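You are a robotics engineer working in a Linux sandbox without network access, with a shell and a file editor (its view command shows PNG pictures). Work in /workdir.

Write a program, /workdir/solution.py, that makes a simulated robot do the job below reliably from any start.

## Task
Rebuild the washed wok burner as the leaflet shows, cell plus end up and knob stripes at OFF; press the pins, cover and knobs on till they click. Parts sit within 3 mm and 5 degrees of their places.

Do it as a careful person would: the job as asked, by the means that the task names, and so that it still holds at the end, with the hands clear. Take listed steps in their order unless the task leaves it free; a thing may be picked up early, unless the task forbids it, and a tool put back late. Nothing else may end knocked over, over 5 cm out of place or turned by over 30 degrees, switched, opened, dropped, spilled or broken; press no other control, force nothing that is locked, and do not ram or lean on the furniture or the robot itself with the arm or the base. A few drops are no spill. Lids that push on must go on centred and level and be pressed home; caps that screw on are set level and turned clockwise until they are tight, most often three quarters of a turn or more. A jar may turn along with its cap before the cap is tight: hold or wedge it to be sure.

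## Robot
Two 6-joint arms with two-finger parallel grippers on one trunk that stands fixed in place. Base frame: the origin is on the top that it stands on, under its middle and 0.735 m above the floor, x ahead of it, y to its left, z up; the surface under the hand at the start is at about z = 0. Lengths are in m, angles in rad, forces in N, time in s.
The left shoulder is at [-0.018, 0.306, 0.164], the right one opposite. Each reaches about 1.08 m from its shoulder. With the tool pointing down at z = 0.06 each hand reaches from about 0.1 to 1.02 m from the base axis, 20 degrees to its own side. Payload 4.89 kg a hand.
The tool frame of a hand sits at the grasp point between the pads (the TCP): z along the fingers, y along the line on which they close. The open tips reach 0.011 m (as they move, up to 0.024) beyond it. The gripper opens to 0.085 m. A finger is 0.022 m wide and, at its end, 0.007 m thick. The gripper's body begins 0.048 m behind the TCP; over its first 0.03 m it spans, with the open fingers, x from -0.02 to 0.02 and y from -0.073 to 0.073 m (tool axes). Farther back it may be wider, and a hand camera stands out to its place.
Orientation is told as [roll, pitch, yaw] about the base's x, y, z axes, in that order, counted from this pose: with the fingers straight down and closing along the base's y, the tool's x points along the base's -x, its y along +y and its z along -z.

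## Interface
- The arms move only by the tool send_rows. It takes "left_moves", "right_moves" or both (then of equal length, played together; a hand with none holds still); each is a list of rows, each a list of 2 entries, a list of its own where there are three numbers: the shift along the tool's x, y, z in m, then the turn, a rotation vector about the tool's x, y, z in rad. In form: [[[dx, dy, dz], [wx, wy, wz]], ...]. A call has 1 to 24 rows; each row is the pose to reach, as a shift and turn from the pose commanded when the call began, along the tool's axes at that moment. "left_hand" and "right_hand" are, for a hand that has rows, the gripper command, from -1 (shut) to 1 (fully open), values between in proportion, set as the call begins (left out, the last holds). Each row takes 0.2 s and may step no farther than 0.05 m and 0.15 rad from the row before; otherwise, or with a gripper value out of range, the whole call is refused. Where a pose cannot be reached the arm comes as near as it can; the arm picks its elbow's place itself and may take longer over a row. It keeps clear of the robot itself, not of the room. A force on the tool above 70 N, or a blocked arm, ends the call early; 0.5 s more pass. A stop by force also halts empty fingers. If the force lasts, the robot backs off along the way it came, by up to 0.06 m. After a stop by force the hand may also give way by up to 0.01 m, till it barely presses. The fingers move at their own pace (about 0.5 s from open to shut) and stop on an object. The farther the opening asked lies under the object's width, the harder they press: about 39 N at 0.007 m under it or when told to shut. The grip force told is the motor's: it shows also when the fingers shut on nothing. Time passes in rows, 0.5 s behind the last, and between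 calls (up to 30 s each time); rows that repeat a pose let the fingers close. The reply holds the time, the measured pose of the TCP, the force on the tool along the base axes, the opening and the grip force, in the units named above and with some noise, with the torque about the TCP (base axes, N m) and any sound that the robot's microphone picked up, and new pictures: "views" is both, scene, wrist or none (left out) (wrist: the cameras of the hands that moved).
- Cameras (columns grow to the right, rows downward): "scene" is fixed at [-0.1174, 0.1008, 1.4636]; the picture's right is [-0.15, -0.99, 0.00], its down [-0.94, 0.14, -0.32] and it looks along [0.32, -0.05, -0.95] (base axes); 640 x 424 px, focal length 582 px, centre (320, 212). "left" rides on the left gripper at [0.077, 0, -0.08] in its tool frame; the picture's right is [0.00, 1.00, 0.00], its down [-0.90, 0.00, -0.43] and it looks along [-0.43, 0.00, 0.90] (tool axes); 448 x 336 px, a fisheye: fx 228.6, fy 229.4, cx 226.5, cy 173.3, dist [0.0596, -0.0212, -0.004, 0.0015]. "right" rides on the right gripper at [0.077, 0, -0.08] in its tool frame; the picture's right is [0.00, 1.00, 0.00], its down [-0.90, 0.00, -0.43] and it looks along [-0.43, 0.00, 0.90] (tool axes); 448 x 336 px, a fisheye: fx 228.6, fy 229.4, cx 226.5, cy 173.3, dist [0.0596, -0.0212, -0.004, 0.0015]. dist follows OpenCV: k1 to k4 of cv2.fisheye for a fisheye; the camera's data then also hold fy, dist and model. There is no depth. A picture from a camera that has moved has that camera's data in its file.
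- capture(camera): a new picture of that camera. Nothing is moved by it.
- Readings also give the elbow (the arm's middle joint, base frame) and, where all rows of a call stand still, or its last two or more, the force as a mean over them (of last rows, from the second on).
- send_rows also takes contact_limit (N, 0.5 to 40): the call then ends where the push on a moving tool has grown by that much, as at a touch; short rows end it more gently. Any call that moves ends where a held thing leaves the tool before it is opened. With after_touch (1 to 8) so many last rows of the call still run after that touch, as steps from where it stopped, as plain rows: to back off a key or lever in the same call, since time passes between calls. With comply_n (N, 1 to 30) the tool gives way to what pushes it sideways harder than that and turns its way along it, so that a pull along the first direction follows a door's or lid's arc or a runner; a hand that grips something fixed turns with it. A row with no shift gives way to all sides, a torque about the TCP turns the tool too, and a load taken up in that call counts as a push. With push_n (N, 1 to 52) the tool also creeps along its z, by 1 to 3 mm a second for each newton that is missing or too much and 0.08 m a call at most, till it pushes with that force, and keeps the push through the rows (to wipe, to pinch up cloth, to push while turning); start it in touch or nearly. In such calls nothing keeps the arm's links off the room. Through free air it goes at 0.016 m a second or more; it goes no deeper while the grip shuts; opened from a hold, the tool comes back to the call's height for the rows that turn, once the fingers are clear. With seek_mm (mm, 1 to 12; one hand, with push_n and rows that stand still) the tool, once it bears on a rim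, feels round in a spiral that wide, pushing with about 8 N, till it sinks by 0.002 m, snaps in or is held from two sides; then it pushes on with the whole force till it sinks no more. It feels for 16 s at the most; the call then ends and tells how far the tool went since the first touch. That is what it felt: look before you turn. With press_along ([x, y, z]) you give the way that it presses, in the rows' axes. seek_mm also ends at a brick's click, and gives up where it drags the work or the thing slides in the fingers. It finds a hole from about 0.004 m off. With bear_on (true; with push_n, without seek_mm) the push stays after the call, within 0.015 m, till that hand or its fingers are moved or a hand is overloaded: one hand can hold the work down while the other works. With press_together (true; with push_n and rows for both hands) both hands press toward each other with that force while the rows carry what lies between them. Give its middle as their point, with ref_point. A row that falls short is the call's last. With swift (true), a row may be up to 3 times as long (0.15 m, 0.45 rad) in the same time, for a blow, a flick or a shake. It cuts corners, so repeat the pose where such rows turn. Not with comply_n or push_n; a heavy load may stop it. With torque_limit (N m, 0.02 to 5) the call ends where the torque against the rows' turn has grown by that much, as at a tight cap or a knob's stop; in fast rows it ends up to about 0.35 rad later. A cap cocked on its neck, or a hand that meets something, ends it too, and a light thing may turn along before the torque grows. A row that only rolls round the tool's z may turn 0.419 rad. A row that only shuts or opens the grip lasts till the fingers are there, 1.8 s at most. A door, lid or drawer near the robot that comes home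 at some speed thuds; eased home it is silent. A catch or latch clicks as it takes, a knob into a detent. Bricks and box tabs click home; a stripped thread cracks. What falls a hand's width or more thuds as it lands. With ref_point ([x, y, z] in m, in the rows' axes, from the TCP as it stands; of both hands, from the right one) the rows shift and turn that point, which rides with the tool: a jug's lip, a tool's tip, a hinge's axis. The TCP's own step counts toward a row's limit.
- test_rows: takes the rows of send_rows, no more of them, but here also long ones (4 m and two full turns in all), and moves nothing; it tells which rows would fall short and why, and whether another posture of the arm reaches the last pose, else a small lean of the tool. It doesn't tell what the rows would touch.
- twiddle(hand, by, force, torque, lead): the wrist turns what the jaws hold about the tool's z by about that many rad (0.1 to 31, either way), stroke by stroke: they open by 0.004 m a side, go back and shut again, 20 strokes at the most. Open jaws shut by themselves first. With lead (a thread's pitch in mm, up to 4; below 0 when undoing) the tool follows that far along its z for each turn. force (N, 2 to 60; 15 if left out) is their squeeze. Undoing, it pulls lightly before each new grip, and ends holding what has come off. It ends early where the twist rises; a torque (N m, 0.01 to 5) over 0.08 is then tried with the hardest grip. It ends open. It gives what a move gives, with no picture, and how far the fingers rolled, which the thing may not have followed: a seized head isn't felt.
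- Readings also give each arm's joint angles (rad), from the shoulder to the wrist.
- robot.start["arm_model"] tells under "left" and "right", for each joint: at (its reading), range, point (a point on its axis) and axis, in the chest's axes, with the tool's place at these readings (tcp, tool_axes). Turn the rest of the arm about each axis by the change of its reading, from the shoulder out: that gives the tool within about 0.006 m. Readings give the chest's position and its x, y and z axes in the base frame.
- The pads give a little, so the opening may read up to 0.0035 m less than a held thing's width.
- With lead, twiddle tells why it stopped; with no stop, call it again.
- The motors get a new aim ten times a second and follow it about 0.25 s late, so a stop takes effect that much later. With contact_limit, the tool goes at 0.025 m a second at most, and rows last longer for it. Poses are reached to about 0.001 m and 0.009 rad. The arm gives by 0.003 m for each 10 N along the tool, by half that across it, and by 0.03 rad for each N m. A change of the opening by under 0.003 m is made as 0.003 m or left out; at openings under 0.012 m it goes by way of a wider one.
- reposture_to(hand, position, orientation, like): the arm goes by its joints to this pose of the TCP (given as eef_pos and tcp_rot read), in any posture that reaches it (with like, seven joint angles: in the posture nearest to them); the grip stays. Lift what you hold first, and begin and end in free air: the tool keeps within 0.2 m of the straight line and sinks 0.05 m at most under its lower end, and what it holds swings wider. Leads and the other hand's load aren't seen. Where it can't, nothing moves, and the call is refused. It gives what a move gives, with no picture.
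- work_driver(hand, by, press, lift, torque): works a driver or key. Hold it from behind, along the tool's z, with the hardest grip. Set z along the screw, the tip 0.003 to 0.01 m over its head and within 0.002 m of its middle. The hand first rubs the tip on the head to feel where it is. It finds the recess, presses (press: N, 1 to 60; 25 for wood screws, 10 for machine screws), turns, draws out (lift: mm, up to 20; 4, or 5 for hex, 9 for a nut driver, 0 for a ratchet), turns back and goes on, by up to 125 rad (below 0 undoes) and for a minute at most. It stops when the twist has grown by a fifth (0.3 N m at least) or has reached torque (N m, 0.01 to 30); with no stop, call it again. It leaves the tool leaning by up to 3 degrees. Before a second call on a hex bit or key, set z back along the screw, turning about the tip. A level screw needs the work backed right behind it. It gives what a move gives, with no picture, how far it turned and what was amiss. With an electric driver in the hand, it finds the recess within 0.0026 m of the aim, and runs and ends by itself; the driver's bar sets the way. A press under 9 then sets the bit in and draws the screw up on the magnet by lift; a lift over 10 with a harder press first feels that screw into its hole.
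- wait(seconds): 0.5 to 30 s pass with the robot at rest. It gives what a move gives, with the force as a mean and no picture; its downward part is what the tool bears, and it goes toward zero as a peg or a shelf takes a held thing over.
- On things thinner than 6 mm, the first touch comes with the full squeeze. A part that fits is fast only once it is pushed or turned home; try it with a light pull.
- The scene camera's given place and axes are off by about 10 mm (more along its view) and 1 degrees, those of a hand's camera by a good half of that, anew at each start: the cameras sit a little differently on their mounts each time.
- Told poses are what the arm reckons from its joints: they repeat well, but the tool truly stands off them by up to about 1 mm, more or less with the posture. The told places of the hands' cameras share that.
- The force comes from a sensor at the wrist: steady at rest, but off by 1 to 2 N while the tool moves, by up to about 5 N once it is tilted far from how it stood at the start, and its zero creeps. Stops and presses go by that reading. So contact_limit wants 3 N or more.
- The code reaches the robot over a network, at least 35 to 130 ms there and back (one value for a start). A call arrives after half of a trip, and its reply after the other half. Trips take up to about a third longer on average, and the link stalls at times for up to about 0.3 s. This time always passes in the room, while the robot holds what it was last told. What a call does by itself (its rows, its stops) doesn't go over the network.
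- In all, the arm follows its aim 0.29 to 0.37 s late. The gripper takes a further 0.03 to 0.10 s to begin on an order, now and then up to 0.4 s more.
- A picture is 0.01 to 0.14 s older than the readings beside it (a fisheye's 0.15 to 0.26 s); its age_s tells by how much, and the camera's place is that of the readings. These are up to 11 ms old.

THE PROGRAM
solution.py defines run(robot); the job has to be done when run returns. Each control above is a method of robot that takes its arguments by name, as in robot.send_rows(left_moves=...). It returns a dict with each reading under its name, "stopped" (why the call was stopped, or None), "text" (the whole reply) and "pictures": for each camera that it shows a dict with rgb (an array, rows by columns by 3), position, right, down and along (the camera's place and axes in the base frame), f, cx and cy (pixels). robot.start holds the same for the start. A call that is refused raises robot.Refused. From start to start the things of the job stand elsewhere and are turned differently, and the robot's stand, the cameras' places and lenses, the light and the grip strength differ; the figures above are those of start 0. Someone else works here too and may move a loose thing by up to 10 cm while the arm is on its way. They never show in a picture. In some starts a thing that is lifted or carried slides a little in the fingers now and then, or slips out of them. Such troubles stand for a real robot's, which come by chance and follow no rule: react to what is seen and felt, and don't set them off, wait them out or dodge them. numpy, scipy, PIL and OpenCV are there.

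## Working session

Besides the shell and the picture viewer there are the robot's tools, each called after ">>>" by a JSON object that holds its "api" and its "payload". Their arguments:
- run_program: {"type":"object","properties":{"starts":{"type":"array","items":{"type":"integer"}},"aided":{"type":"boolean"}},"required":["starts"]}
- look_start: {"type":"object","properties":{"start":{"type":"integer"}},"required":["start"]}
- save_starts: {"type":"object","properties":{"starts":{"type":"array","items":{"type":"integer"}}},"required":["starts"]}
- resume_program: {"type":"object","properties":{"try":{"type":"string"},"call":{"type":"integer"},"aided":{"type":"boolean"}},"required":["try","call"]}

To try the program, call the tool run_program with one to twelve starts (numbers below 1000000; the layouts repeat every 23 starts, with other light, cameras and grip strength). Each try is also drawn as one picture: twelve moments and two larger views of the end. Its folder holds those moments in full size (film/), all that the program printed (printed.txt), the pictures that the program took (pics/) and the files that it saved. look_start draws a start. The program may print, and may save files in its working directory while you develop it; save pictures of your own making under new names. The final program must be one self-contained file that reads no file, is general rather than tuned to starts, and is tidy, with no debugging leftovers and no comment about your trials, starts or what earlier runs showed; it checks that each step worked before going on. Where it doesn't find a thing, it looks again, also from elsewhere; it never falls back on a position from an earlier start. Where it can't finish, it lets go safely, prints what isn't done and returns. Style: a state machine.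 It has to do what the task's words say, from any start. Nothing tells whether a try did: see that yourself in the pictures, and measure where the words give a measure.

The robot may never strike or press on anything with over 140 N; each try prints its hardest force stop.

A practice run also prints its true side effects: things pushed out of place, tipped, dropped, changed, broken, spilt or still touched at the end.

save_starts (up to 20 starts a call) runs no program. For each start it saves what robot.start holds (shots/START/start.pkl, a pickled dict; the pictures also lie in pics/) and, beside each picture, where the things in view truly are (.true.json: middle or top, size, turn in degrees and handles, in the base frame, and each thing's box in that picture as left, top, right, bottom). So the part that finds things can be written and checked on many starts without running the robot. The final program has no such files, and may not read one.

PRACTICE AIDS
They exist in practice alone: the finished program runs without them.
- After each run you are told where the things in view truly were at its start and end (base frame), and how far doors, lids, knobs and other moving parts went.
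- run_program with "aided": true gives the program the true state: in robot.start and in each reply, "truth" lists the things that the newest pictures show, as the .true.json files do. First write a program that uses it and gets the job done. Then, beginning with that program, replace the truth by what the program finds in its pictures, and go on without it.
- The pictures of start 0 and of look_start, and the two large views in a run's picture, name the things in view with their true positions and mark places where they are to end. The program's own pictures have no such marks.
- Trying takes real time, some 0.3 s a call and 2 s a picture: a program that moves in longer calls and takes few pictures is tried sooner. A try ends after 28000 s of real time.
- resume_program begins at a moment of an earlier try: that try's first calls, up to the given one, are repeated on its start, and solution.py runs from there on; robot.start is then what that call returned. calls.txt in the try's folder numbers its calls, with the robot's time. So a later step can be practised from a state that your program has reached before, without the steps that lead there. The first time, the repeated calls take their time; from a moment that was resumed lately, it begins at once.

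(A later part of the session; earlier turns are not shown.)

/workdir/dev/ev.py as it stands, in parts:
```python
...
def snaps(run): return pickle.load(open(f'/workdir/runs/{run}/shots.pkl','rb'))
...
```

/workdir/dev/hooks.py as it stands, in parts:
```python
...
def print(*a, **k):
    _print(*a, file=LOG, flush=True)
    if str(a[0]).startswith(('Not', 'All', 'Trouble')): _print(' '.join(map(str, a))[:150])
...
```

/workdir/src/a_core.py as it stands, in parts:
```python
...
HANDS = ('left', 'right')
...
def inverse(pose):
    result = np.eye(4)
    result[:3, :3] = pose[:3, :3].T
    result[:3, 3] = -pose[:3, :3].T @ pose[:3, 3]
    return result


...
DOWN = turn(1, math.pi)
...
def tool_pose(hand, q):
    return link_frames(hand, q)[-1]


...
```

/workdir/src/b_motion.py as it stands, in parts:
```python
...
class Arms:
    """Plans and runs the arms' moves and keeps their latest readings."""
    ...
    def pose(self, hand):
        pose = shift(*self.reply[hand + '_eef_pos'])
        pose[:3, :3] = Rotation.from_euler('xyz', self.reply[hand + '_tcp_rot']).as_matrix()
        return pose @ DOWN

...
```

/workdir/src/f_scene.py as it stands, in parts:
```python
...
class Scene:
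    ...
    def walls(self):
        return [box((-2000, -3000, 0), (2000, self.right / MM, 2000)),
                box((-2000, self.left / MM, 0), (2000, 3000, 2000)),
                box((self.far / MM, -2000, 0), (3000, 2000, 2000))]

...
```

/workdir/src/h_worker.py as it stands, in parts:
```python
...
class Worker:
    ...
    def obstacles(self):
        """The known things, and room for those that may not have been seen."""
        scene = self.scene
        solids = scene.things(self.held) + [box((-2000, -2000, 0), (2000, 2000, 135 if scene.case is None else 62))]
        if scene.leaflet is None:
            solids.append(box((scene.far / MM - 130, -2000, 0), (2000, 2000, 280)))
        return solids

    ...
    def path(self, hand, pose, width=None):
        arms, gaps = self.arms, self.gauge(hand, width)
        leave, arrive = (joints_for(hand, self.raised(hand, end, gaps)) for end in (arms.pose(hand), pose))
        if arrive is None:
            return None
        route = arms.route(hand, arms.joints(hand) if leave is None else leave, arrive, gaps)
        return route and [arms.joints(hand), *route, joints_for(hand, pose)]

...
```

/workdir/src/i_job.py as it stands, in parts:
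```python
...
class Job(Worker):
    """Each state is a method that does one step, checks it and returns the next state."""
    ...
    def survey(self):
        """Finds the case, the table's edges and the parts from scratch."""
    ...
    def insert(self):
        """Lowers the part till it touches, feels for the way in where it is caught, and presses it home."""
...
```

```bash
cd /workdir && cat src/e_vision.py; cat dev/hooks.py dev/build.py dev/t_plan.py; cat dev/ev.py
```

```text
# ---------------------------------------------------------------- pictures

def ramp(values, low, high):
    return np.clip((values - low) / (high - low), 0, 1)


def flat_grid(xs, ys, height=0.0):
    return np.stack(np.broadcast_arrays(np.asarray(xs)[None, :], np.asarray(ys)[:, None], height), -1)


def nearby(reach, step):
    offsets = np.arange(-reach, reach + step / 2, step)
    return flat_grid(offsets, offsets).reshape(-1, 3)


def sample(image, pixels):
    pixels = np.asarray(pixels, np.float32)
    flat = pixels.reshape(-1, pixels.shape[-2], 2)
    values = cv2.remap(image, flat, None, cv2.INTER_LINEAR, borderMode=cv2.BORDER_REPLICATE)
    return values.reshape(pixels.shape[:-1] + image.shape[2:])


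def grain(image, floor):
    """Edge directions as doubled angles, near length 1 wherever the edge is above the floor."""
    dx, dy = (cv2.Sobel(image, -1, *order, scale=1 / 8) for order in ((1, 0), (0, 1)))
    xx, yy, xy = (product @ np.full(3, 1 / 3, np.float32) for product in (dx * dx, dy * dy, dx * dy))
    return np.dstack([xx - yy, 2 * xy]) / (xx + yy + floor ** 2)[..., None]


def doubled(directions):
    x, y = directions[..., 0], directions[..., 1]
    return np.stack([x * x - y * y, 2 * x * y], -1)


class View:
    """A hand camera's picture, with white balance and exposure taken out."""

    def __init__(self, picture, hand, mounts, robot_balls):
        self.hand, self.mounts, self.robot_balls = hand, mounts, robot_balls
        self.told = shift(*picture['position'])
        axes = np.column_stack([picture[axis] for axis in ('right', 'down', 'along')])
        self.told[:3, :3] = Rotation.from_matrix(axes).as_matrix()
        self.focal = np.array([picture['f'], picture['fy']])
        self.centre = np.array([picture['cx'], picture['cy']])
        self.bend = [*picture['dist'][::-1], 1]
        image = cv2.GaussianBlur(picture['rgb'].astype(np.float32), (0, 0), 0.7)
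        some = image[::4, ::4].reshape(-1, 3)
        level = some.mean(1)
        pale = some[(level > np.percentile(level, 55)) & (level < np.percentile(level, 90))]
        self.image = image / np.median(pale, 0)
        self.grain = grain(self.image, 0.018)
        self.depth, self.depth_mount = None, None

    @property
    def pose(self):
        return self.told @ self.mounts[self.hand]

    @property
    def eye(self):
        return self.pose[:3, 3]

    def carried(self, move):
        """This view as if the camera and all that it shows had been moved."""
        view = copy.copy(self)
        view.told, view.robot_balls = move @ self.told, placed(move, self.robot_balls)
        return view

    def project(self, points):
        local = carry(inverse(self.pose), points)
        radius = norm(local[..., :2]) + 1e-12
        angle = np.arctan2(radius, local[..., 2])
        scale = angle * np.polyval(self.bend, np.minimum(angle, 1.3) ** 2) / radius
        return self.centre + self.focal * local[..., :2] * scale[..., None]

    def robot_depth(self):
        """For every other pixel, how far off the robot's own body is."""
        if self.depth_mount is not self.mounts[self.hand]:
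            rows, columns = self.image.shape[:2]
            flat = (np.dstack(np.meshgrid(np.arange(0, columns, 2), np.arange(0, rows, 2)))
                    - self.centre) / self.focal
            angles = np.linspace(0, 1.3, 50)
            angle = np.interp(norm(flat), angles * np.polyval(self.bend, angles ** 2), angles)
            rays = np.dstack([unit(flat) * np.sin(angle)[..., None], np.cos(angle)])
            rays = rays.astype(np.float32)
            self.depth = np.where(norm(flat) < 1.1, 9, 0).astype(np.float32)
            for *centre, radius in placed(inverse(self.pose), self.robot_balls):
                distance, radius = norm(centre), radius + 1.2 * MM
                if centre[2] > 0 and distance > radius + 0.01:
                    hit = rays @ np.float32(centre) > math.sqrt(distance ** 2 - radius ** 2)
                    self.depth[hit & (self.depth > distance - radius)] = distance - radius
            self.depth_mount = self.mounts[self.hand]
        return self.depth

    def sees(self, points):
        """The points' pixels, and which of them are in the picture and not behind the robot."""
        pixels = self.project(points)
        limit = np.array(self.image.shape[1::-1]) - 4
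        inside = np.all((pixels > 3) & (pixels < limit), -1)
        cells = (np.clip(pixels, 0, limit) / 2 + 0.5).astype(int)
        return pixels, inside & (self.robot_depth()[cells[..., 1], cells[..., 0]] > norm(points - self.eye))

    def outline(self, model, pose, hiders=None):
        """A thing's visible edge points, their pixels, normals and pixel shifts per metre."""
        points, tangents, contour = model.outline(carry(inverse(pose), self.eye))
        points, tangents = carry(pose, points), tangents @ pose[:3, :3].T
        pixels, seen = self.sees(points)
        if hiders is not None and seen.any():
            seen[seen] = ~hiders.hide(points[seen], self.eye)
        points, pixels, tangents, contour = points[seen], pixels[seen], tangents[seen], contour[seen]
        slopes = (self.project(points[:, None] + 1e-5 * np.eye(3)) - pixels[:, None]) / 1e-5
        normals = unit(np.einsum('ni,nij->nj', tangents, slopes))[:, ::-1] * [1, -1]
        return points, pixels, normals, slopes, contour

    def nearest_edges(self, pixels, normals, reach):
        """How far along each normal an edge lies, and how strong it is."""
        offsets = np.arange(-reach - 1, reach + 1.1, 0.5)
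        line = pixels[:, None] + normals[:, None] * offsets[:, None]
        values = sample(self.image, line)
        slope = norm(values[:, 2:] - values[:, :-2]) / math.sqrt(3)
        before, middle, after, offsets = slope[:, :-2], slope[:, 1:-1], slope[:, 2:], offsets[2:-2]
        aligned = (sample(self.grain, line[:, 2:-2]) * doubled(normals)[:, None]).sum(-1)
        peaks = np.where((middle >= before) & (middle > after) & (aligned > 0.15), middle, 0)
        pick = np.arange(len(pixels)), np.argmax(np.sqrt(peaks) * np.exp(-(offsets / reach) ** 2), 1)
        bend = np.minimum(before[pick] - 2 * middle[pick] + after[pick], -1e-6)
        fine = np.clip((before[pick] - after[pick]) / bend, -1, 1) / 4
        return offsets[pick[1]] + fine, peaks[pick]


def nudged(pose, pivot, change):
    """The pose after a shift and a turn about a pivot, both along the base's axes."""
    return shift(*pivot) @ twist(change) @ shift(*-pivot) @ pose


def fit(model, pose, views, slack, hiders=None, reaches=(5, 3, 2, 1.5), axes=None, calibrate=False):
    """Moves a pose until the model's edges lie on those in the views.

    slack tells how far the pose may be off: in m along, then in rad about, the given axes.
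    With calibrate, the mount of the views' camera is fitted too.
    """
    axes = np.eye(3) if axes is None else axes
    both = np.kron(np.eye(2), axes)
    stiffness = 1 / np.r_[slack, [5 * MM] * 3, [0.012] * 3][:12 if calibrate else 6] ** 2
    total = np.zeros(len(stiffness))
    for reach in reaches:
        pivot = carry(pose, model.middle)
        rows, misses, weights = [], [], []
        for view in views:
            points, pixels, normals, slopes, contour = view.outline(model, pose, hiders)
            if len(points) < 6:
                continue
            miss, strength = view.nearest_edges(pixels, normals, reach)
            pull = np.einsum('nij,nj->ni', slopes, normals)
            row = np.hstack([pull, np.cross(points - pivot, pull)]) @ both
            if calibrate:
                camera = np.hstack([pull, np.cross(points - view.eye, pull)])
                row = np.hstack([row, -camera @ np.kron(np.eye(2), view.pose[:3, :3])])
            rows.append(row)
            misses.append(miss)
            weights.append(ramp(strength, 0.005, 0.05) * np.where(contour | (reach < 2.5), 1, 0.4))
        if not rows:
            break
        rows, misses, weights = np.vstack(rows), np.hstack(misses), np.hstack(weights)
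        step = np.zeros(len(stiffness))
        for width in np.array([0.8, 0.5, 0.3, 0.25]) * reach:
            trust = weights / (1 + ((misses - rows @ step) / width) ** 2)
            step = np.linalg.solve(rows.T * trust @ rows + np.diag(stiffness),
                                   rows.T @ (trust * misses) - stiffness * total)
        total += step
        pose = nudged(pose, pivot, both @ step[:6])
        if calibrate:
            views[0].mounts[views[0].hand] = views[0].mounts[views[0].hand] @ twist(step[6:])
    return pose


def match(model, pose, views, hiders=None):
    """The share of a thing's visible edges that the views bear out, each within its own error."""
    found = looked = 0
    for view in views:
        _, pixels, normals, slopes, contour = view.outline(model, pose, hiders)
        if len(pixels) >= 6:
            miss, strength = view.nearest_edges(pixels, normals, 2.5)
            misses = miss - nearby(0.6 * MM, 0.6 * MM) @ np.einsum('nij,nj->in', slopes, normals)
            weight = np.where(contour, 1, 0.3)
            found += (ramp(-np.abs(misses), -1.3, -0.6) @ (weight * ramp(strength, 0.006, 0.024))).max()
            looked += weight.sum()
    return found / (looked + 10)


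def best_shift(model, pose, views, shifts, hiders=None):
    """Tries small shifts of a pose; gives the best one's score and pose."""
    scores, looked = np.zeros(len(shifts)), 10
    for view in views:
        _, pixels, normals, slopes, contour = view.outline(model, pose, hiders)
        if len(pixels) >= 6:
            every = slice(None, None, len(pixels) // 120 + 1)
            tried = pixels[every] + np.tensordot(shifts, slopes[every], (1, 1))
            weight = np.where(contour[every], 1, 0.3)
            scores += np.tensordot(sample(view.grain, tried), doubled(normals[every]) * weight[:, None])
            looked += weight.sum()
    best = np.argmax(scores)
    return scores[best] / looked, shift(*shifts[best]) @ pose


# ---- development hooks
import pickle, time, re
np.set_printoptions(suppress=True, linewidth=200, precision=4)
SNAPS = []
LOG = open('trace.txt', 'w')
_print = print
def print(*a, **k):
    _print(*a, file=LOG, flush=True)
    if str(a[0]).startswith(('Not', 'All', 'Trouble')): _print(' '.join(map(str, a))[:150])
STATE = ['']
def trace(*a):
    if a[0] == '--': STATE[0] = a[1]
    if a[0] == 'coarse done': STATE[0] = 'close'
    print('   ', *[round(float(x), 4) if isinstance(x, (float, np.floating)) else x for x in a], flush=True)
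def dump(w, hand, reply):
    SNAPS.append(dict(hand=hand, pic={**reply['pictures'][hand], 'rgb': cv2.imencode('.png', reply['pictures'][hand]['rgb'])[1]}, pose=w.arms.pose(hand), t=w.arms.reply['t'],
                      q={k: w.arms.joints(k) for k in HANDS}, w={k: w.arms.width(k) for k in HANDS}, notes=[], truth=reply.get('truth'), state=STATE[0], mounts=dict(w.scene.mounts),
                      case=w.scene.case, mat=w.scene.mat, leaflet=w.scene.leaflet, walls=(w.scene.right, w.scene.left, w.scene.far),
                      parts=[(p.pose, p.seat) for p in w.scene.parts], held=getattr(w, 'held', None) and w.scene.parts.index(w.held)))
    print(f'    [snap {len(SNAPS) - 1} {hand}]')
def found_trace(scene, kind, score, pose, ok):
    if ok or score > 0.42: trace(kind.name, round(score, 2), (carry(pose, kind.model.middle) / MM).round(), round(tilt(pose), 2), 'TAKEN' if ok else '')
def note(w, model, pose):
    SNAPS[-1]['notes'].append((next(k for k, v in globals().items() if v is model and k.isupper()), pose))
def extras(reply):
    t = reply['text']; s = str(reply['stopped'])
    if 'force on the tool changed' in s: s = 'TOUCH'
    return s + ' | ' + ' '.join(l for l in t.split('\n') if not re.match(r'\s*(left_|right_|chest|t:|head pan|truth|.* joints allow|.*force on the tool changed)', l))[:300]
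def report(w, what):
    a, h = w.arms, w.plan.hand
    trace(what, ((a.pose(h) - w.target)[:3, 3] / MM).round(2), a.force(h), a.width(h), extras(a.reply))
def after_survey(w):
    s = w.scene
    print('case', s.case[:3, 3], heading(s.case), 'walls', s.right, s.left, s.far, 'cpu', time.process_time())
    for p in s.parts: print('  ', p.kind.name, None if p.pose is None else ((p.middle / MM).round(1), round(tilt(p.pose), 2)))
    if 'STOP_AFTER_SURVEY' in globals(): raise SystemExit
_run = run
def run(robot):
    try:
        _run(robot)
    except SystemExit:
        pass
    finally:
        print('cpu', time.process_time())
        pickle.dump(SNAPS, open('shots.pkl', 'wb'))
import glob, sys, re
src=''.join(open(f).read() for f in sorted(glob.glob('/workdir/src/[a-y]_*.py')))
if '--final' in sys.argv:
    src=''.join(l for l in src.splitlines(True) if not l.rstrip().endswith('# dev'))
else:
    src+=open('/workdir/dev/hooks.py').read()
    for a in sys.argv[1:]:
        src+='\n'+(open(a).read() if a.endswith('.py') else a)+'\n'
compile(src,'solution.py','exec')
open('/workdir/solution.py','w').write(src); print(len(src.splitlines()),'lines')
exec(open('/workdir/dev/ev.py').read())
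MODE=next((a[2:] for a in sys.argv if a.startswith('--')),'plain')
def layout_scene(s,S,rng):
    T=truth(s); c=next(t for t in T if 'case' in t['name'])
    S.case=shift(*c['centre'][:2])@turn(2,math.radians(c['yaw']+90))@shift(0.035); S.mat=true_mat(s); used=[]
    dy=round(c['centre'][1]-0.065,1); S.right,S.left,S.far=-0.642+dy,0.771+dy,0.746; S.leaflet=shift(0.55,0.4+dy)
    for p in S.parts:
        for t in T:
            if KEY[p.kind.name] in t['name'] and t is not c and not any(t is u for u in used):
                used.append(t); p.pose=shift(*t['centre'])@turn(2,math.radians(t['yaw']+(90 if p.kind.model is KNOB else 0)))@shift(*-p.kind.model.middle); break
    def drop(p,around,reach,lean=0):
        p.pose=None; H=Solids(S.things()[1:]+S.walls())
        for _ in range(500):
            pose=S.settled(p.kind.model,shift(*(around[:2]+rng.uniform(-reach,reach,2)))@resting(p.kind.model,rng.uniform(0,TURN),lean))
            pts=carry(pose,p.kind.model.edges[:,0]); pts[:,2]=np.maximum(pts[:,2],0.022)
            if H.distance(pts).min()>0.012 and pose[2,3]<0.04 and pose[0,3]>0.03: p.pose=pose; return True
    for p in S.parts:
        if p.pose is None: drop(p,S.store(),0.2)
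    for p in S.parts:
        old=p.pose; m=p.middle
        if MODE=='moved' and p.kind.model is not ARM: drop(p,m,0.07) or setattr(p,'pose',old)
        if MODE=='lying' and p.kind.model in (PIN,CELL): drop(p,m,0.05,TURN/4) or setattr(p,'pose',old)
def fake_send(self,hand,poses,width=None,**o):
    for pose in poses:
        q=joints_for(hand,pose)
        if q is None: return 'out of reach'
    r=self.reply; r[hand+'_eef_pos']=pose[:3,3]; r[hand+'_tcp_rot']=Rotation.from_matrix((pose@inverse(DOWN))[:3,:3]).as_euler('xyz'); r[hand+'_joint angles']=np.insert(q,2,0)
    if width is not None: r[hand+'_width']=width
    r['t']+=0.2*len(poses)+0.6
Arms.send=fake_send
def f(s):
    global trace
    L=[]; trace=lambda *a: L.append(a)
    J=Job(FakeRobot({h:PARKED for h in HANDS})); S=J.scene; layout_scene(s,S,np.random.default_rng(s)); out=[]; t0=time.process_time(); a=J.arms
    while S.loose():
        J.choose(); p=J.part; name=KEY[p.kind.name]; plan=Planner(a,S,p).best(S.case@J.seat)
        if plan is None: out.append(f'{name}:NONE{(p.middle*100).round()[:2]}')
        else:
            cost=L[-1][3]; lean=math.acos(-plan.hold[2,2])
            if cost>5.5 or lean>0.3: out.append(f'{name}:{plan.hand[0]}{cost:.1f}/{lean:.1f}')
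            try:
                J.travel(plan.hand,shift(z=HOVER)@p.pose@plan.hold,plan.opening); a.grip(plan.hand,p.kind.thickness*MM)
                pts=p.kind.model.edges[:,0]; pts=carry(inverse(plan.hold),pts[::len(pts)//60+1]); a.load[plan.hand]=np.column_stack([pts,np.full(len(pts),2*MM)]); J.held=p
                J.travel(plan.hand,shift(z=p.kind.entry*MM+0.035)@plan.goal@plan.hold)
                a.line(plan.hand,shift(z=0.045)@plan.goal@plan.hold,width=OPEN)
            except Trouble as e: out.append(f'{name}:TROUBLE({e},{bool(J.held)})')
            J.held=None; a.load[plan.hand]=NO_BALLS
        p.seat=J.seat; p.pose=S.case@J.seat
    try:
        for h in HANDS: J.park(h)
    except Trouble as e: out.append(f'park:{e}')
    return f'{s} t={a.reply["t"]:.0f} cpu={time.process_time()-t0:.0f} '+' '.join(out)
pmap(f,[int(a) for a in sys.argv[1:] if a.isdigit()] or range(23))
exec(open('/workdir/dev/lib.py').read())
np.set_printoptions(suppress=True, linewidth=200, precision=3)
VERB='-v' in sys.argv
def trace(*a):
    if VERB: print('   ',*a)
def truth(s):
    out={}
    for f in glob.glob(f'/workdir/shots/{s%23}/pics/*.true.json'):
        for t in json.load(open(f))['things']: out[t['name'],tuple(np.round(t['centre'],3))]=t
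    return list(out.values())
def true_mat(s):
    A=sorted([t for t in truth(s) if 'arm' in t['name']],key=lambda t:t['centre'][1]); c=np.mean([t['centre'] for t in A],0)
    d=np.subtract(A[-1]['centre'],A[0]['centre']); return shift(c[0],c[1])@turn(2,math.atan2(-d[0],d[1]))
def survey_views(run):
    S=Scene(TRUNK_BALLS); V,_=load_views(run,S.mounts)
    V=[v for v in V if (v.info['state'] in ('','survey','close') if 'state' in v.info else not any(p[0] is not None for p in v.info.get('parts',[])))]
    return S,V
def prepared(run):
    S,V=survey_views(run); f=f'/workdir/runs/{run}/prep.pkl'
    if not os.path.exists(f):
        assert S.find_case('left',[v for v in V if v.hand=='left'][:4]) or S.find_case('left',V)
        for h in HANDS: S.calibrate(h,V)
        S.find_walls(V); S.find_leaflet(V)
        pickle.dump((S.case,dict(S.mounts),S.leaflet,S.right,S.left,S.far),open(f,'wb'))
    S.case,m,S.leaflet,S.right,S.left,S.far=pickle.load(open(f,'rb')); S.mounts.update(m)
    return S,V
def start_of(run): return int(run.split('start')[1])
RUNS=[a for a in sys.argv[1:] if 'start' in a] or [os.path.basename(os.path.dirname(f)) for f in sorted(glob.glob('/workdir/runs/012_*/shots.pkl')) if '011_start93' not in f and '011_start104' not in f]
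def pmap(fn,runs=None):
    import multiprocessing as mp
    cv2.setNumThreads(1)
    with mp.Pool(2) as P:
        for r in P.imap(fn,runs or RUNS): print(r,flush=True)
class FakeRobot:
    class Refused(Exception): pass
    def __init__(s,q,w=None):
        s.start={'t':0,'text':'','stopped':None}
        for h in HANDS:
            T=tool_pose(h,q[h]); s.start[h+'_eef_pos']=T[:3,3]; s.start[h+'_tcp_rot']=Rotation.from_matrix((T@inverse(DOWN))[:3,:3]).as_euler('xyz')
            s.start[h+'_joint angles']=np.insert(q[h],2,0); s.start[h+'_width']=w[h] if w else 0.085
def snaps(run): return pickle.load(open(f'/workdir/runs/{run}/shots.pkl','rb'))
def scene_at(s,S=None):
    S=S or Scene(TRUNK_BALLS); S.mounts.update(s['mounts']); S.case,S.mat,S.leaflet=s['case'],s['mat'],s['leaflet']; S.right,S.left,S.far=s['walls']
    for p,(pose,seat) in zip(S.parts,s['parts']): p.pose,p.seat=pose,seat
    return S
def things_of(s):
    t=s.get('truth') or []
    return t['things'] if isinstance(t,dict) else t
def all_truth(run):
    """truth at the survey, from every picture"""
    out=[]
    for t in [t for s in snaps(run) if s.get('state') in ('','survey','close') for t in things_of(s)][::-1]+truth(start_of(run)):
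        if not any(u['name']==t['name'] and (norm(np.subtract(u['centre'],t['centre']))<0.02 or t['name'].split()[-1] not in ('arm','knob','bezel')) for u in out): out.append(t)
    return out
KEY={'drip pan':'pan','white spark pin':'white','copper flame sensor':'copper','burner head':'head','flame ring':'ring','centre burner':'centre','support arm':'arm','cell':'red','cell cover':'cover','bezel':'bezel','knob':'knob'}
def true_scene(run):
    """scene with parts at their true places (upright); copper from the run's own findings"""
    S,V=prepared(run); T=all_truth(run); S.mat=true_mat(start_of(run)); used=[]
    for p in S.parts:
        for t in T:
            if KEY[p.kind.name] in t['name'] and not any(t is u for u in used):
                used.append(t); p.pose=shift(*t['centre'])@turn(2,math.radians(t['yaw']+(90 if p.kind.model is KNOB else 0)))@shift(*-p.kind.model.middle); p.true=t; break
    return S,V
def found_scene(run):
    """scene with the mat and parts as the run itself had them after the survey (white pin left out)"""
    S,V=prepared(run); s=[s for s in snaps(run) if s['state'] not in ('','survey','close')]
    if not s: return true_scene(run)
    S.mat=s[0]['mat'] if s[0]['mat'] is not None else true_mat(start_of(run))
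    for p,(pose,_) in zip(S.parts,s[0]['parts']): p.pose=pose
    S.parts[1].pose=None
    return S,V
```

```bash
cd /workdir && ls runs/ | tail -20; ls runs/014_start28 runs/014_start28/film; grep -n -i "trouble\|look\|calibrate\|snap" runs/014_start28/trace.txt | head -50; sed -n 30,50p runs/014_start28/calls.txt | cut -c1-250
```

```text
012_start4
012_start6
012_start7
012_start8
012_start9
013_start23
013_start27
013_start45
014_start24
014_start25
014_start26
014_start28
014_start33
014_start35
014_start37
014_start38
014_start39
014_start40
014_start46
014_start68
runs/014_start28:
calls.txt
film
film.png
pics
printed.txt
shots.pkl
solution.py
trace.txt

runs/014_start28/film:
00_0s.png
01_30s.png
02_74s.png
03_105s.png
04_206s.png
05_326s.png
06_523s.png
07_686s.png
08_976s.png
09_1212s.png
10_1580s.png
11_1697s.png
2:    [snap 0 left]
3:    [snap 1 right]
4:    look left [0.42 0.12 0.27] 1.64 21.8
5:    [snap 2 left]
6:    look left [ 0.5  -0.17  0.26] 0.57 12.0
7:    [snap 3 left]
8:    look left [ 0.25 -0.21  0.27] 0.37 6.1
9:    [snap 4 left]
10:    calibrate left 0.7633 [ 0.3879 -0.0353] 0.003
11:    look left [0.28 0.29 0.19] 17.04 354.7
12:    [snap 5 left]
13:    look left [0.48 0.53 0.23] 10.55 372.9
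14:    [snap 6 left]
15:    look left [0.23 0.48 0.21] 7.45 313.7
16:    [snap 7 left]
17:    look left [0.55 0.04 0.18] 5.67 271.1
18:    [snap 8 left]
19:    look left [0.18 0.07 0.18] 5.99 233.2
20:    [snap 9 left]
21:    look left [0.58 0.45 0.2 ] 4.69 198.4
22:    [snap 10 left]
23:    look left [0.19 0.55 0.22] 1.83 159.5
24:    [snap 11 left]
25:    look right [ 0.51 -0.07  0.31] 0.04 2.6
26:    [snap 12 right]
27:    look right [0.25 0.06 0.25] 0.07 1.6
28:    [snap 13 right]
29:    look right [ 0.47 -0.23  0.28] 0.02 0.9
30:    [snap 14 right]
31:    calibrate right 0.8368 [ 0.3884 -0.0355] -0.0006
32:    look right [ 0.48 -0.57  0.18] 13.43 361.9
33:    [snap 15 right]
34:    look right [ 0.29 -0.47  0.21] 8.99 292.0
35:    [snap 16 right]
36:    look right [ 0.21 -0.27  0.17] 7.57 223.3
37:    [snap 17 right]
38:Trouble with the survey: the right arm was stopped on its way: stopped in row 16 (right hand): the arm was blocked; the commanded pose is now the measured one
43:Trouble with the drip pan: the right arm was stopped on its way: stopped in row 2 (right hand): the arm was blocked (upper arm on something outside); the commanded pose is now the measured one
48:Trouble with the drip pan: the right arm was stopped on its way: stopped in row 8 (right hand): the arm was blocked; the commanded pose is now the measured one
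53:    look right [ 0.41 -0.04  0.21] 4.59 72.0
54:    [snap 18 right]
55:    look right [0.39 0.11 0.18] 3.05 46.8
56:    [snap 19 right]
57:    look right [ 0.5  -0.06  0.19] 1.85 32.8
58:    [snap 20 right]
82:    look right [ 0.28 -0.11  0.17] 0.99 23.1
83:    [snap 21 right]
84:    look right [ 0.41 -0.17  0.18] 0.57 17.0
85:    [snap 22 right]
86:    look right [0.43 0.04 0.19] 0.81 13.5
30 70.4 s send_rows
31 70.5 s capture
32 74.4 s send_rows
33 74.4 s capture
34 78.7 s send_rows
35 78.8 s capture
36 83.5 s send_rows
37 83.6 s capture
38 86.7 s send_rows
39 86.7 s capture
40 90.9 s send_rows
41 93.0 s send_rows
42 95.4 s send_rows
43 99.6 s send_rows
44 99.7 s capture
45 102.2 s send_rows
46 102.3 s capture
47 105.4 s send_rows
48 105.4 s capture
49 136.1 s send_rows
50 136.2 s capture
```

```bash
cd /workdir && grep -n -A60 "Next: copper" runs/014_start38/trace.txt | cut -c1-200 | head -110
```

```text
196:    Next: copper flame sensor
197-    -- reach 239.6
198-    plan copper flame sensor right 2.18
199-    hold [-0.      0.     -0.0458] [0. 0. 0.] 0.034
200-    [snap 42 right]
201-    confirm [-1.7  1.1  0. ] 0.68
202-    -- take 244.5
203-    down None [0.0126 0.364  0.0018] [0.5 0.1 1. ]
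204-    [snap 43 right]
205-    confirm [-0.1  0.5  0. ] 0.59
206-    grip 0.0115 [ 0.2 -0.2  1.3] 28.6
207-    lift 0.0115 [ 0.7 -0.6  0.4] [0.08, 0.1, -0.02] None | 
208-    [snap 44 right]
209-    held 0.45 0.18 [ 0.7  0.2 10.6]
210-    watch [ 0.2  1.2 -0. ] [-0.2 -0.2 -0. ]
211-    -- bring 250.9
212-    [snap 45 right]
213-    held 0.58 0.53 [-1.8  0.   2.8]
214-    watch [ 0.1  0.2 -0. ] [-0.2 -0.2  0. ]
215-    case [-0.81  1.   -0.83] [-0.0015  0.0009  0.0009] 0.79
216-    [snap 46 right]
217-    held 0.51 0.29 [ 0.6  0.2 11. ]
218-    watch [ 0.1 -0.1 -0. ] [-0.1 -0.1  0. ]
219-    case [-0.7   1.07 -1.04] [-0.0024  0.0001  0.0009] 0.8
220-    -- insert 255.3
221-    in [-0.1   0.32  6.88] [ 1.2  0.3 -1.3] 0.0115 TOUCH | 
222-    push [0.3  0.32 5.18] [-1.  -1.2  9.2] 0.0115 None | 
223-    push [3.3  0.12 0.98] [4.9 0.4 5.3] 0.0115 None | the right tool went since the first touch: [0.0029, -0.0003, -0.0043]
224-    push [ 3.4   0.42 -2.22] [ 0.2  0.7 26.7] 0.0115 None | 
225-    pull [ 3.3   0.42 -2.22] [ 3.1  1.3 15.8] 0.0115 None | 
226-Trouble with the copper flame sensor: it did not go in
227-    -- recover 281.9
228-    recover 0.0115 None | 
229-    -- bring 285.3
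230-    [snap 47 right]
231-    held 0.23 0.22 [-0.7  0.5  4. ]
232-    watch [ 0.  0. -0.] [-0. -0.  0.]
233-    case [-0.92  0.99 -0.79] [-0.0018  0.0008  0.0007] 0.79
234-    [snap 48 right]
235-    held 0.22 0.17 [ 0.8  0.1 12.5]
236-    watch [ 0.  0. -0.] [-0.1 -0.1  0. ]
237-    case [-1.18  1.39 -0.82] [-0.0024  0.0006  0.0009] 0.82
238-    -- insert 287.9
239-    in [ 0.47 -0.04  3.39] [1.6 0.6 1.4] 0.0115 TOUCH | 
240-    push [0.57 0.06 3.29] [-0.8 -0.5  9.5] 0.0115 None | 
241-    push [ 1.07  0.16 -2.71] [1.  0.3 2.5] 0.0115 stopped in row 3 (right hand): it sank and bears again, or is held from two sides; the commanded pose is now the measured one | the right tool wen
242-    push [ 1.17  0.36 -3.11] [-4.1 -1.6 23.8] 0.0115 None | 
243-    pull [ 1.17  0.36 -3.01] [-2.2 -1.6 16. ] 0.0115 None | 
244-Trouble with the copper flame sensor: it did not go in
245-    -- recover 305.4
246-    recover 0.0115 None | 
247-    -- put_back 309.1
248-    in [  -6.63 -155.84  -70.91] [ 1.3 -0.1  2.1] 0.0115 TOUCH | 
249-    open 0.0203 [0.9 0.1 1.3] None | 
250-    -- choose 323.3
251:    Next: copper flame sensor
252-    -- reach 323.3
253-    plan copper flame sensor right 2.33
254-    hold [-0.      0.     -0.0458] [0. 0. 0.] 0.034
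255-    [snap 49 right]
256-    confirm [-2.5 -0.4 -0. ] 0.68
257-    -- take 325.5
258-    down None [-0.2979 -0.5248 -0.602 ] [0.4 0.2 0.7]
259-    [snap 50 right]
260-    confirm [-0.5  0.4 -0. ] 0.59
261-    grip 0.0115 [0.1 0.2 1. ] 29.0
262-    lift 0.0115 [ 0.5  0.3 -0.8] [-0.04, 0.07, -0.01] None | 
263-    [snap 51 right]
264-    held 0.25 0.23 [-0.1  0.3 12.5]
265-    watch [1.  0.2 0.1] [0.1 0.1 0. ]
266-    -- bring 332.4
267-    [snap 52 right]
268-    held 0.23 0.5 [-1.3  0.9  3. ]
269-    watch [ 1.5  1.  -2.8] [-0.1  0.3  0. ]
270-    case [-1.04  0.51 -0.61] [0.0003 0.0007 0.0019] 0.8
271-    [snap 53 right]
272-    held 0.43 0.35 [-1.3 -0.1  3.5]
273-    watch [-0.  -0.1 -0. ] [-0.1 -0.2  0. ]
274-    case [-0.99  0.58 -0.66] [0.0004 0.0002 0.0025] 0.79
275-    -- insert 337.9
276-    in [-0.17  0.41  7.28] [0.7 0.1 0.9] 0.0115 TOUCH | 
277-    push [-0.07  0.31  2.18] [-0.5  0.   8.2] 0.0115 None | 
278-    push [ 0.33  0.41 -5.12] [-4.4  2.4 25.2] 0.0115 None | heard: snap
279-    -- release 345.4
280-    open 0.0203 [1.5 0.4 0.5] None | 
281-    -- check 349.5
282-    [snap 54 right]
283-    case [-1.37  0.31 -0.76] [-0.0013  0.0004  0.0006] 0.87
284-    seated copper flame sensor [0.59, 0.54, 0.56, 0.25] [-0.6 -0.3 -0. ] [ 0. -0. -0.] 0.22
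285-    -- choose 351.2
286-    Next: burner head
287-    -- reach 351.2
288-    plan burner head right 1.38
289-    hold [-0.     -0.     -0.0515] [-0.      0.     -1.5708] 0.057
290-    [snap 55 right]
291-    confirm [ 1.2 -1.8 -0. ] 0.64
292-    -- take 355.2
293-    down None [-0.0852 -0.7845 -0.0792] [0.6 0.4 1.1]
294-    [snap 56 right]
295-    confirm [-0.5  0.1 -0. ] 0.59
296-    grip 0.0347 [0.9 0.7 0.5] 28.7
297-    lift 0.0347 [-0.3 -0.2 -2.8] [0.03, -0.04, -0.01] None | 
298-    [snap 57 right]
299-    held 0.71 0.67 [-0.3  0.1  0.8]
300-    watch [-0.7 -0.2 -0.5] [-0.4 -0.2 -0. ]
301-    -- bring 361.9
302-    [snap 58 right]
303-    held 0.68 0.65 [-0.4  0.5  0.8]
304-    watch [-0.3  0.  -0.1] [-0. -0.  0.]
305-    case [-1.16  0.68 -0.71] [-0.0007  0.001   0.0006] 0.75
```

```bash
cd /workdir && for r in runs/013_* runs/014_*; do awk -v r=$r '/Next: /{p=($0~/pin|sensor/); n=$2} p&&/^ *(in|push|pull) \[/{s=$0; gsub(/stopped in row.*/,"STOP",s); gsub(/the (right|left) tool went.*/,"SEEK",s); gsub(/ +/," ",s); print substr(r,6), n, s} p&&/-- press/{print "      PRESS"} p&&/^Trouble/{print "      " substr($0,1,80)}' $r/trace.txt; done | cut -c1-110 | sed 's/None | //; s/TOUCH |//; s/_start/ /' | awk '{ if ($4=="in") printf "\n"; if ($1 ~ /^01/) { if ($4=="in") printf "%s %s", $2, $3; $1=$2=$3=""; printf "%s", $0 } else printf " %s", $0 }' | sed 's/\[ /[/g; s/ \]/]/g; s/  */ /g; s/0\.011[0-9]//g' | cut -c1-260
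```

```text
23 white in [0.45 -0.12 8.43] [-1.8 0.3 0.5] 0.012 push [-0.25 2.58 7.83] [-4.3 1.5 23.9]  push [-0.15 2.68 7.83] [-4.5 4. 23.5]  PRESS
23 white in [-0.24 0.47 -11.94] [0. -0.1 0.7] 0.0 push [0.46 0.57 -24.84] [-5.5 -10. 34.] 0.0 push [0.46 0.57 -24.84] [-5.2 -9.5 33.8] 0.0 Trouble with the white spark pin: it has not clicked home Trouble with the white spark pin: it was not found Trouble with
27 white in [0.32 -0.01 5.51] [-0.3 0.5 0.3] 0.012 push [0.02 0.69 -1.29] [-5.4 -3.7 24.9]  heard: snap
27 copper in [-0.32 0.08 9.24] [-0.2 0.6 1.2] 0.012 push [-0.02 2.88 0.34] [0.3 4.1 2.7]  SEEK push [-0.12 3.18 -5.06] [-5. 2. 22.1]  push [0.18 3.28 -6.36] [-5.5 1.6 24.1]  PRESS
27 copper in [0.63 0.26 3.56] [-0.1 0.2 1.4] 0.0 push [2.83 1.16 -2.04] [-1.8 -0.2 35.] 0.0 heard: snap Trouble with the white spark pin: it is no longer where it was Trouble with the white spark pin: it was not found Trouble with the white spark pin: it was n
24 white in [0.17 0.27 6.63] [0.9 -0.4 -1.8]  push [0.57 0.27 3.83] [-1.6 0.4 9.1]  push [0.57 -0.03 -0.77] [-6.5 1.6 25.6]  heard: snap
24 copper in [0.12 0.08 6.29] [0.5 -0.7 -2.4] 0.012 push [0.42 0.08 3.29] [-0.9 0.5 7.9] 0.012 push [0.82 -0.22 -1.51] [-5.9 2.3 24.1] 0.012 heard: snap
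25 white in [-0. -0.12 9.39] [-1. -0.9 0.6]  push [0.4 -0.02 4.09] [-1. -0.9 8.9]  push [0.5 0.18 -3.21] [-5. -3.7 24.]  heard: snap
25 copper in [0.49 0.46 4.44] [0.4 -0.9 -1.8]  push [0.69 0.46 2.24] [-3.1 -1.5 10.]  push [0.19 0.86 -4.46] [-8.4 0. 24.9]  heard: snap
26 white in [-0.01 0.03 6.28] [0.5 0.8 -1.3]  push [0.49 0.23 4.08] [-2. -1.2 10.4]  push [1.29 0.33 -4.02] [-5.4 -2.6 26.5]  heard: snap
26 copper in [0.23 -0.06 5.57] [0.2 -0.4 -2.3]  push [0.43 0.24 3.27] [-0.4 -1.3 9.6]  push [0.83 1.24 -11.23] [-1.1 1.6 18.3]  heard: snap Trouble with the white spark pin: there is no way to grip it Trouble with the white spark pin: it is no longer where it 
28 white in [0.01 0.15 8.23] [0. -2.1 0.6] 0.012 hardest press of base, trunk or arm so far push [0.21 -0.05 4.13] [-2.1 -3.3 9.] 0.012 hardest press of base, trunk or arm so push [0.21 0.45 -0.87] [-6.9 -3. 25.7] 0.012 heard: snap hardest press of base, tru
28 copper in [0.18 -0.13 6.1] [0. -1.8 -1.2] 0.012 hardest press of base, trunk or arm so push [0.18 -0.23 3.9] [-2.5 -4.1 9.9] 0.012 hardest press of base, trunk or arm s push [0.28 0.47 -1.3] [-8.2 -3.9 23.6] 0.012 heard: snap hardest press of base, t
33 white in [-0.79 0.12 6.82] [-0.7 -0.5 1.3]  push [-0.69 0.22 4.22] [-2.1 -2.3 8.1]  push [-0.39 0.72 -1.98] [-7.2 -5.2 25.4]  heard: snap
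33 copper in [0.19 0.46 6.02] [0.4 1. -1.9]  push [0.49 0.66 3.72] [-1.7 -0.8 8.7]  push [0.49 1.56 -6.78] [-6. -1.2 23.9]  heard: snap
35 white in [0.06 -0.21 4.46] [0.1 0.3 -0.4]  push [0.16 -0.21 3.36] [-1.2 -1.7 9.3]  push [-1.34 -3.71 -0.14] [7.3 6.4 5.9]  SEEK push [-1.74 -4.11 -1.74] [3. 0.2 24.3]  pull [-1.64 -4.11 -1.64] [0.7 0.7 0.6]  PRESS
35 white in [-0.27 0.02 4.56] [0.1 0.2 1.] 0.0 push [1.63 2.82 -1.84] [-1. 1.1 34.5] 0.0 heard: snap
35 copper in [0.19 -0.45 6.11] [0. 0.9 -2.3]  push [0.79 0.35 2.71] [-2.1 -1.1 11.2]  push [0.79 0.65 -3.69] [-5.7 -2.4 24.9]  heard: snap
37 white in [0.07 -0.31 7.9] [-0.4 0.3 1.]  push [0.07 -0.31 4.1] [-1.6 0.3 8.4]  push [0.67 0.19 -3.8] [-3.1 2.2 24.9]  heard: snap Trouble with the copper flame sensor: the hand was stopped: stopped in row 5 (le Trouble with the copper flame sensor: there is
38 white in [0.08 -0.23 10.67] [1.1 0.3 1.] 0.0121 push [-0.02 0.07 10.57] [-1.2 -0.6 9.2] 0.0121 push [-1.12 4.27 0.07] [1.7 -0.1 9.1]  SEEK push [-0.92 4.27 -6.03] [-0.8 -4.8 24.4]  heard: snap
38 copper in [-0.1 0.32 6.88] [1.2 0.3 -1.3]  push [0.3 0.32 5.18] [-1. -1.2 9.2]  push [3.3 0.12 0.98] [4.9 0.4 5.3]  SEEK push [3.4 0.42 -2.22] [0.2 0.7 26.7]  pull [3.3 0.42 -2.22] [3.1 1.3 15.8]  Trouble with the copper flame sensor: it did not go in
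38 copper in [0.47 -0.04 3.39] [1.6 0.6 1.4]  push [0.57 0.06 3.29] [-0.8 -0.5 9.5]  push [1.07 0.16 -2.71] [1. 0.3 2.5]  STOP push [1.17 0.36 -3.11] [-4.1 -1.6 23.8]  pull [1.17 0.36 -3.01] [-2.2 -1.6 16.]  Trouble with the copper flame sensor: it did not go 
38 copper in [-6.63 -155.84 -70.91] [1.3 -0.1 2.1] 
38 copper in [-0.17 0.41 7.28] [0.7 0.1 0.9]  push [-0.07 0.31 2.18] [-0.5 0. 8.2]  push [0.33 0.41 -5.12] [-4.4 2.4 25.2]  heard: snap
39 white in [0.32 -0.48 6.01] [0.3 -0.4 -1.7] 0.012 push [0.42 -0.38 3.61] [-2.8 0.5 10.2] 0.012 push [0.32 -0.68 -4.09] [-6.6 1.6 24.6] 0.012 heard: snap Trouble with the copper flame sensor: there is no way to grip it Trouble with the copper flame sensor: th
40 white in [-0.1 0.67 9.51] [-0.2 0.5 0.4] 0.0122 push [-0.1 0.67 4.71] [-1.5 0.5 7.6] 0.0122 push [-0. 0.27 -2.59] [-5.1 2.4 23.3] 0.0122 heard: snap
40 copper in [-0.02 -0.41 9.58] [0. 0.8 -0.1]  push [-0.02 -0.11 4.08] [-1.2 1.4 8.7]  push [-0.02 -0.71 -8.92] [-4. 1. 21.3]  heard: snap
46 white in [0.26 -0.28 7.08] [1.5 -0.8 -1.1]  push [0.46 -0.18 4.68] [-2.1 0.3 9.7]  push [0.36 0.22 -0.02] [-3. 0.2 26.6]  heard: snap
46 copper in [-0.28 -0.08 9.71] [-2.2 0.6 0.8]  push [-0.18 0.12 4.71] [-2.2 -1. 7.4]  push [-0.18 1.12 -3.19] [-5.4 -0.2 21.7]  heard: snap Trouble with the white spark pin: there is no way to grip it Trouble with the white spark pin: there is no way to grip 
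68 white in [0.01 0.35 11.6] [-0.5 2.7 2.4]  push [0.41 0.05 9.1] [-1.8 2. 7.8]  push [1.51 -0.45 1.] [-2.1 -0.1 24.1]  heard: snap
68 copper in [-0.17 -0.53 6.05] [1. 1.1 -1.4] 0.0121 push [0.03 -0.23 3.65] [-2.7 -0.7 10.6] 0.0121 push [0.13 0.07 -3.15] [-4.9 0.3 24.8] 0.0121 heard: snap
```

```bash
cd /workdir && cat dev/lib.py | head -60; grep -v "^    " runs/014_start28/printed.txt | head -20; sed -n 38,52p runs/014_start28/trace.txt | cut -c1-300; grep -o "hardest press.*" runs/014_start28/trace.txt | head -1
```

```text
import pickle, glob, time, sys, os, json
for _f in sorted(glob.glob('/workdir/src/[a-y]_*.py')): exec(compile(open(_f).read(), _f, 'exec'))
def rot_of(rpy):
    T=np.eye(4); T[:3,:3]=Rotation.from_euler('xyz', rpy).as_matrix(); return T@DOWN
def all_balls(q, w):
    return np.vstack([body_balls(h, q[h], np.vstack([PALM_BALLS, finger_balls(w[h])])) for h in HANDS]+[TRUNK_BALLS])
def load_views(run, mounts=None):
    mounts = mounts or {h: np.eye(4) for h in HANDS}; out=[]
    if os.path.exists(f'/workdir/runs/{run}/shots.pkl'):
        for s in pickle.load(open(f'/workdir/runs/{run}/shots.pkl','rb')):
            if s['pic']['rgb'].ndim<3: s['pic']['rgb']=cv2.imdecode(s['pic']['rgb'],1)
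            v=View(s['pic'], s['hand'], mounts, all_balls(s['q'], s['w'])); v.raw=s['pic']['rgb']; v.info=s; out.append(v)
    else:
        for f in sorted(glob.glob(f'/workdir/runs/{run}/shot_*.pkl')):
            s=pickle.load(open(f,'rb')); T=shift(*s['pose'][0]); T[:3,:3]=s['pose'][1]
            q=joints_for(s['hand'],T); tb=np.vstack([PALM_BALLS, finger_balls(0.085)])
            B=placed(T,tb)
            v=View(s['pic'], s['hand'], mounts, B); v.raw=s['pic']['rgb']; v.info=s; out.append(v)
    return out, mounts
def draw(view, things, sc=2, mask=False, crop=None, hiders=None, gam=0.75):
    im=cv2.resize(np.ascontiguousarray(view.raw[:,:,::-1]),None,fx=sc,fy=sc,interpolation=cv2.INTER_CUBIC)
    im=(255*(im/255.)**gam).astype(np.uint8)
    if mask:
        m=cv2.resize((view.robot_depth()<5).astype(np.uint8),im.shape[1::-1],interpolation=cv2.INTER_NEAREST)
        cv2.drawContours(im,cv2.findContours(m,cv2.RETR_LIST,cv2.CHAIN_APPROX_NONE)[0],-1,(0,0,255),1)
    for model,pose in things:
        _,px,_,_,c=view.outline(model,pose,hiders)
        for (u,v),k in zip((px+.5)*sc-.5,c): cv2.circle(im,(int(round(u*4)),int(round(v*4))),3 if sc<4 else 5,(0,255,0) if k else (255,0,255),-1,cv2.LINE_AA,2)
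    if crop is not None:
        c=(view.project(np.array(crop[0]))+.5)*sc; im=cv2.getRectSubPix(im,(crop[1],crop[1]),(float(c[0]),float(c[1])))
    return cv2.rotate(im,cv2.ROTATE_180)
def sheet(ims, cols, out='/workdir/pics/a.png'):
    ims=list(ims)
    while len(ims)%cols: ims.append(np.zeros_like(ims[0]))
    cv2.imwrite(out,np.vstack([np.hstack(ims[i:i+cols]) for i in range(0,len(ims),cols)]))
def fit_shape(build, prm, free, pose, views, slack, hiders=None, rounds=(3,2,2,1.5,1.5)):
    prm=dict(prm)
    for reach in rounds:
        m=build(prm); pose=fit(m,pose,views,slack,hiders,(reach,))
        D=[]
        for k in free:
            p2=dict(prm); p2[k]+=1e-4; e=build(p2).edges
            D.append((e[:,0]-m.edges[:,0])/1e-4 if e.shape==m.edges.shape else (m.edges[:,0]-build({**prm,k:prm[k]-1e-4}).edges[:,0])/1e-4)
        from scipy.spatial import cKDTree
        tree=cKDTree(m.edges[:,0]); A=[];b=[];w=[]
        for v in views:
            P,px,n,sl,c=v.outline(m,pose,hiders)
            if len(P)<6: continue
            idx=tree.query(carry(inverse(pose),P))[1]; miss,st=v.nearest_edges(px,n,reach); pull=np.einsum('nij,nj->ni',sl,n)
            A.append(np.column_stack([(pull*(d[idx]@pose[:3,:3].T)).sum(1) for d in D]+[pull[:,0]*MM,pull[:,1]*MM])); b.append(miss); w.append(ramp(st,.005,.05))
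        A=np.vstack(A);b=np.hstack(b);w=np.hstack(w);x=np.zeros(A.shape[1])
        for wd in (.6,.4,.3):
            t=w/(1+((b-A@x)/(wd*reach))**2); H=A.T*t@A+np.eye(len(x))*.3; x=np.linalg.solve(H,A.T@(t*b))
        for k,d in zip(free,x): prm[k]+=d
    sd=np.sqrt(np.diag(np.linalg.inv(H)))*.4
    print({k:f'{prm[k]:.2f}±{s:.2f}' for k,s in zip(free,sd)}, (pose[:3,3]/MM).round(1), 'tilt',round(tilt(pose),3),'match',round(match(build(prm),pose,views,hiders),2))
    return prm,pose
Trouble with the survey: the right arm was stopped on its way: stopped in row 16 (right hand): the arm was blocked; the commanded pose is now the meas
Trouble with the drip pan: the right arm was stopped on its way: stopped in row 2 (right hand): the arm was blocked (upper arm on something outside); 
Trouble with the drip pan: the right arm was stopped on its way: stopped in row 8 (right hand): the arm was blocked; the commanded pose is now the mea
Trouble with the white spark pin: there is no way to grip it
Trouble with the white spark pin: it is no longer where it was
Trouble with the white spark pin: it is no longer where it was
Trouble with the white spark pin: it was not found
Trouble with the white spark pin: the case was not found
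Trouble with the flame ring: the hand was stopped: stopped in row 5 (left hand): the held thing left the tool; the commanded pose is now the measured 
Trouble with the flame ring: the hand was stopped: stopped in row 5 (left hand): the held thing left the tool; the commanded pose is now the measured 
All parts are in place.
Trouble with the survey: the right arm was stopped on its way: stopped in row 16 (right hand): the arm was blocked; the commanded pose is now the measured one
    -- recover 90.9
    -- choose 90.9
    Next: drip pan
    -- search 90.9
Trouble with the drip pan: the right arm was stopped on its way: stopped in row 2 (right hand): the arm was blocked (upper arm on something outside); the commanded pose is now the measured one
    -- recover 93.0
    -- choose 93.0
    Next: drip pan
    -- search 93.0
Trouble with the drip pan: the right arm was stopped on its way: stopped in row 8 (right hand): the arm was blocked; the commanded pose is now the measured one
    -- recover 95.4
    -- choose 95.4
    Next: drip pan
    -- search 95.4
hardest press of base, trunk or arm so far: 53 N stops so far: 3
```

```bash
cd /workdir && cat > dev/replay.py <<'EOF'
# replays a run's survey offline (pictures as recorded) and prints the routes
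exec(open('/workdir/dev/ev.py').read())
run=sys.argv[1]; SN=snaps(run); N=int(sys.argv[2]); idx=[0]
def dump(*a): pass
def set_state(r,h,q,w=None,pose=None):
    T=tool_pose(h,q) if pose is None else pose
    r[h+'_eef_pos']=T[:3,3]; r[h+'_tcp_rot']=Rotation.from_matrix((T@inverse(DOWN))[:3,:3]).as_euler('xyz'); r[h+'_joint angles']=np.insert(q,2,0)
    if w is not None: r[h+'_width']=w
class R(FakeRobot):
    def capture(s,camera):
        i=idx[0]; idx[0]+=1
        if i>N: raise SystemExit
        sn=SN[i]; print('snap',i,camera,sn['hand'],'pos err',(J.arms.pose(camera)-sn['pose'])[:3,3].round(3))
        for h in HANDS: set_state(J.arms.reply,h,sn['q'][h],sn['w'][h],sn['pose'] if h==sn['hand'] else None)
        return {'pictures':{camera:{**sn['pic'],'rgb':cv2.imdecode(sn['pic']['rgb'],1)}}}
def follow(self,hand,path,rest=2,**o):
    if idx[0]>=N: 
        print(hand,'path'); print(np.array(path)); pickle.dump((hand,path,J.scene.walls(),J.obstacles()),open('/tmp/path.pkl','wb'))
    set_state(self.reply,hand,path[-1],o.get('width'))
Arms.follow=follow
J=Job(R(SN[0]['q'],SN[0]['w'])); J.survey()
EOF
export OMP_NUM_THREADS=1 OPENBLAS_NUM_THREADS=1; time python3 dev/replay.py 014_start28 17 2>&1 | tail -36
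```

```text
snap 0 left left pos err [-0.    -0.    -0.001]
snap 1 right right pos err [0. 0. 0.]
snap 2 left left pos err [-0.     0.    -0.001]
snap 3 left left pos err [-0.    -0.001  0.003]
snap 4 left left pos err [-0.  0. -0.]
snap 5 left left pos err [-0.001  0.001  0.   ]
snap 6 left left pos err [0.    0.    0.001]
snap 7 left left pos err [ 0.001 -0.    -0.001]
snap 8 left left pos err [-0.001 -0.001 -0.001]
snap 9 left left pos err [ 0.     0.001 -0.001]
snap 10 left left pos err [-0.001  0.001  0.   ]
snap 11 left left pos err [-0.    -0.001  0.   ]
snap 12 right right pos err [-0.  0. -0.]
snap 13 right right pos err [ 0.001 -0.     0.   ]
snap 14 right right pos err [-0.001 -0.     0.001]
snap 15 right right pos err [ 0.001 -0.     0.001]
snap 16 right right pos err [-0.001 -0.001  0.001]
right path
[[-0.449 -0.824  2.515  1.913  1.906  0.976]
 [-0.448 -0.824  2.516  1.914  1.907  0.977]
 [ 0.497 -0.41   2.322  1.506  1.876  2.531]
 [ 0.497 -0.41   2.322  1.506  1.876  2.531]]
snap 17 right right pos err [ 0.001  0.    -0.   ]
right path
[[ 0.497 -0.412  2.323  1.506  1.876  2.529]
 [ 0.497 -0.412  2.323  1.506  1.876  2.53 ]
 [ 1.531 -0.43   2.317  1.465  1.874  2.555]
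 [ 2.474 -0.534  2.369  1.394  1.872  2.579]
 [ 2.474 -0.534  2.369  1.394  1.872  2.579]]
real	0m7.452s
user	0m7.244s
sys	0m0.148s
```

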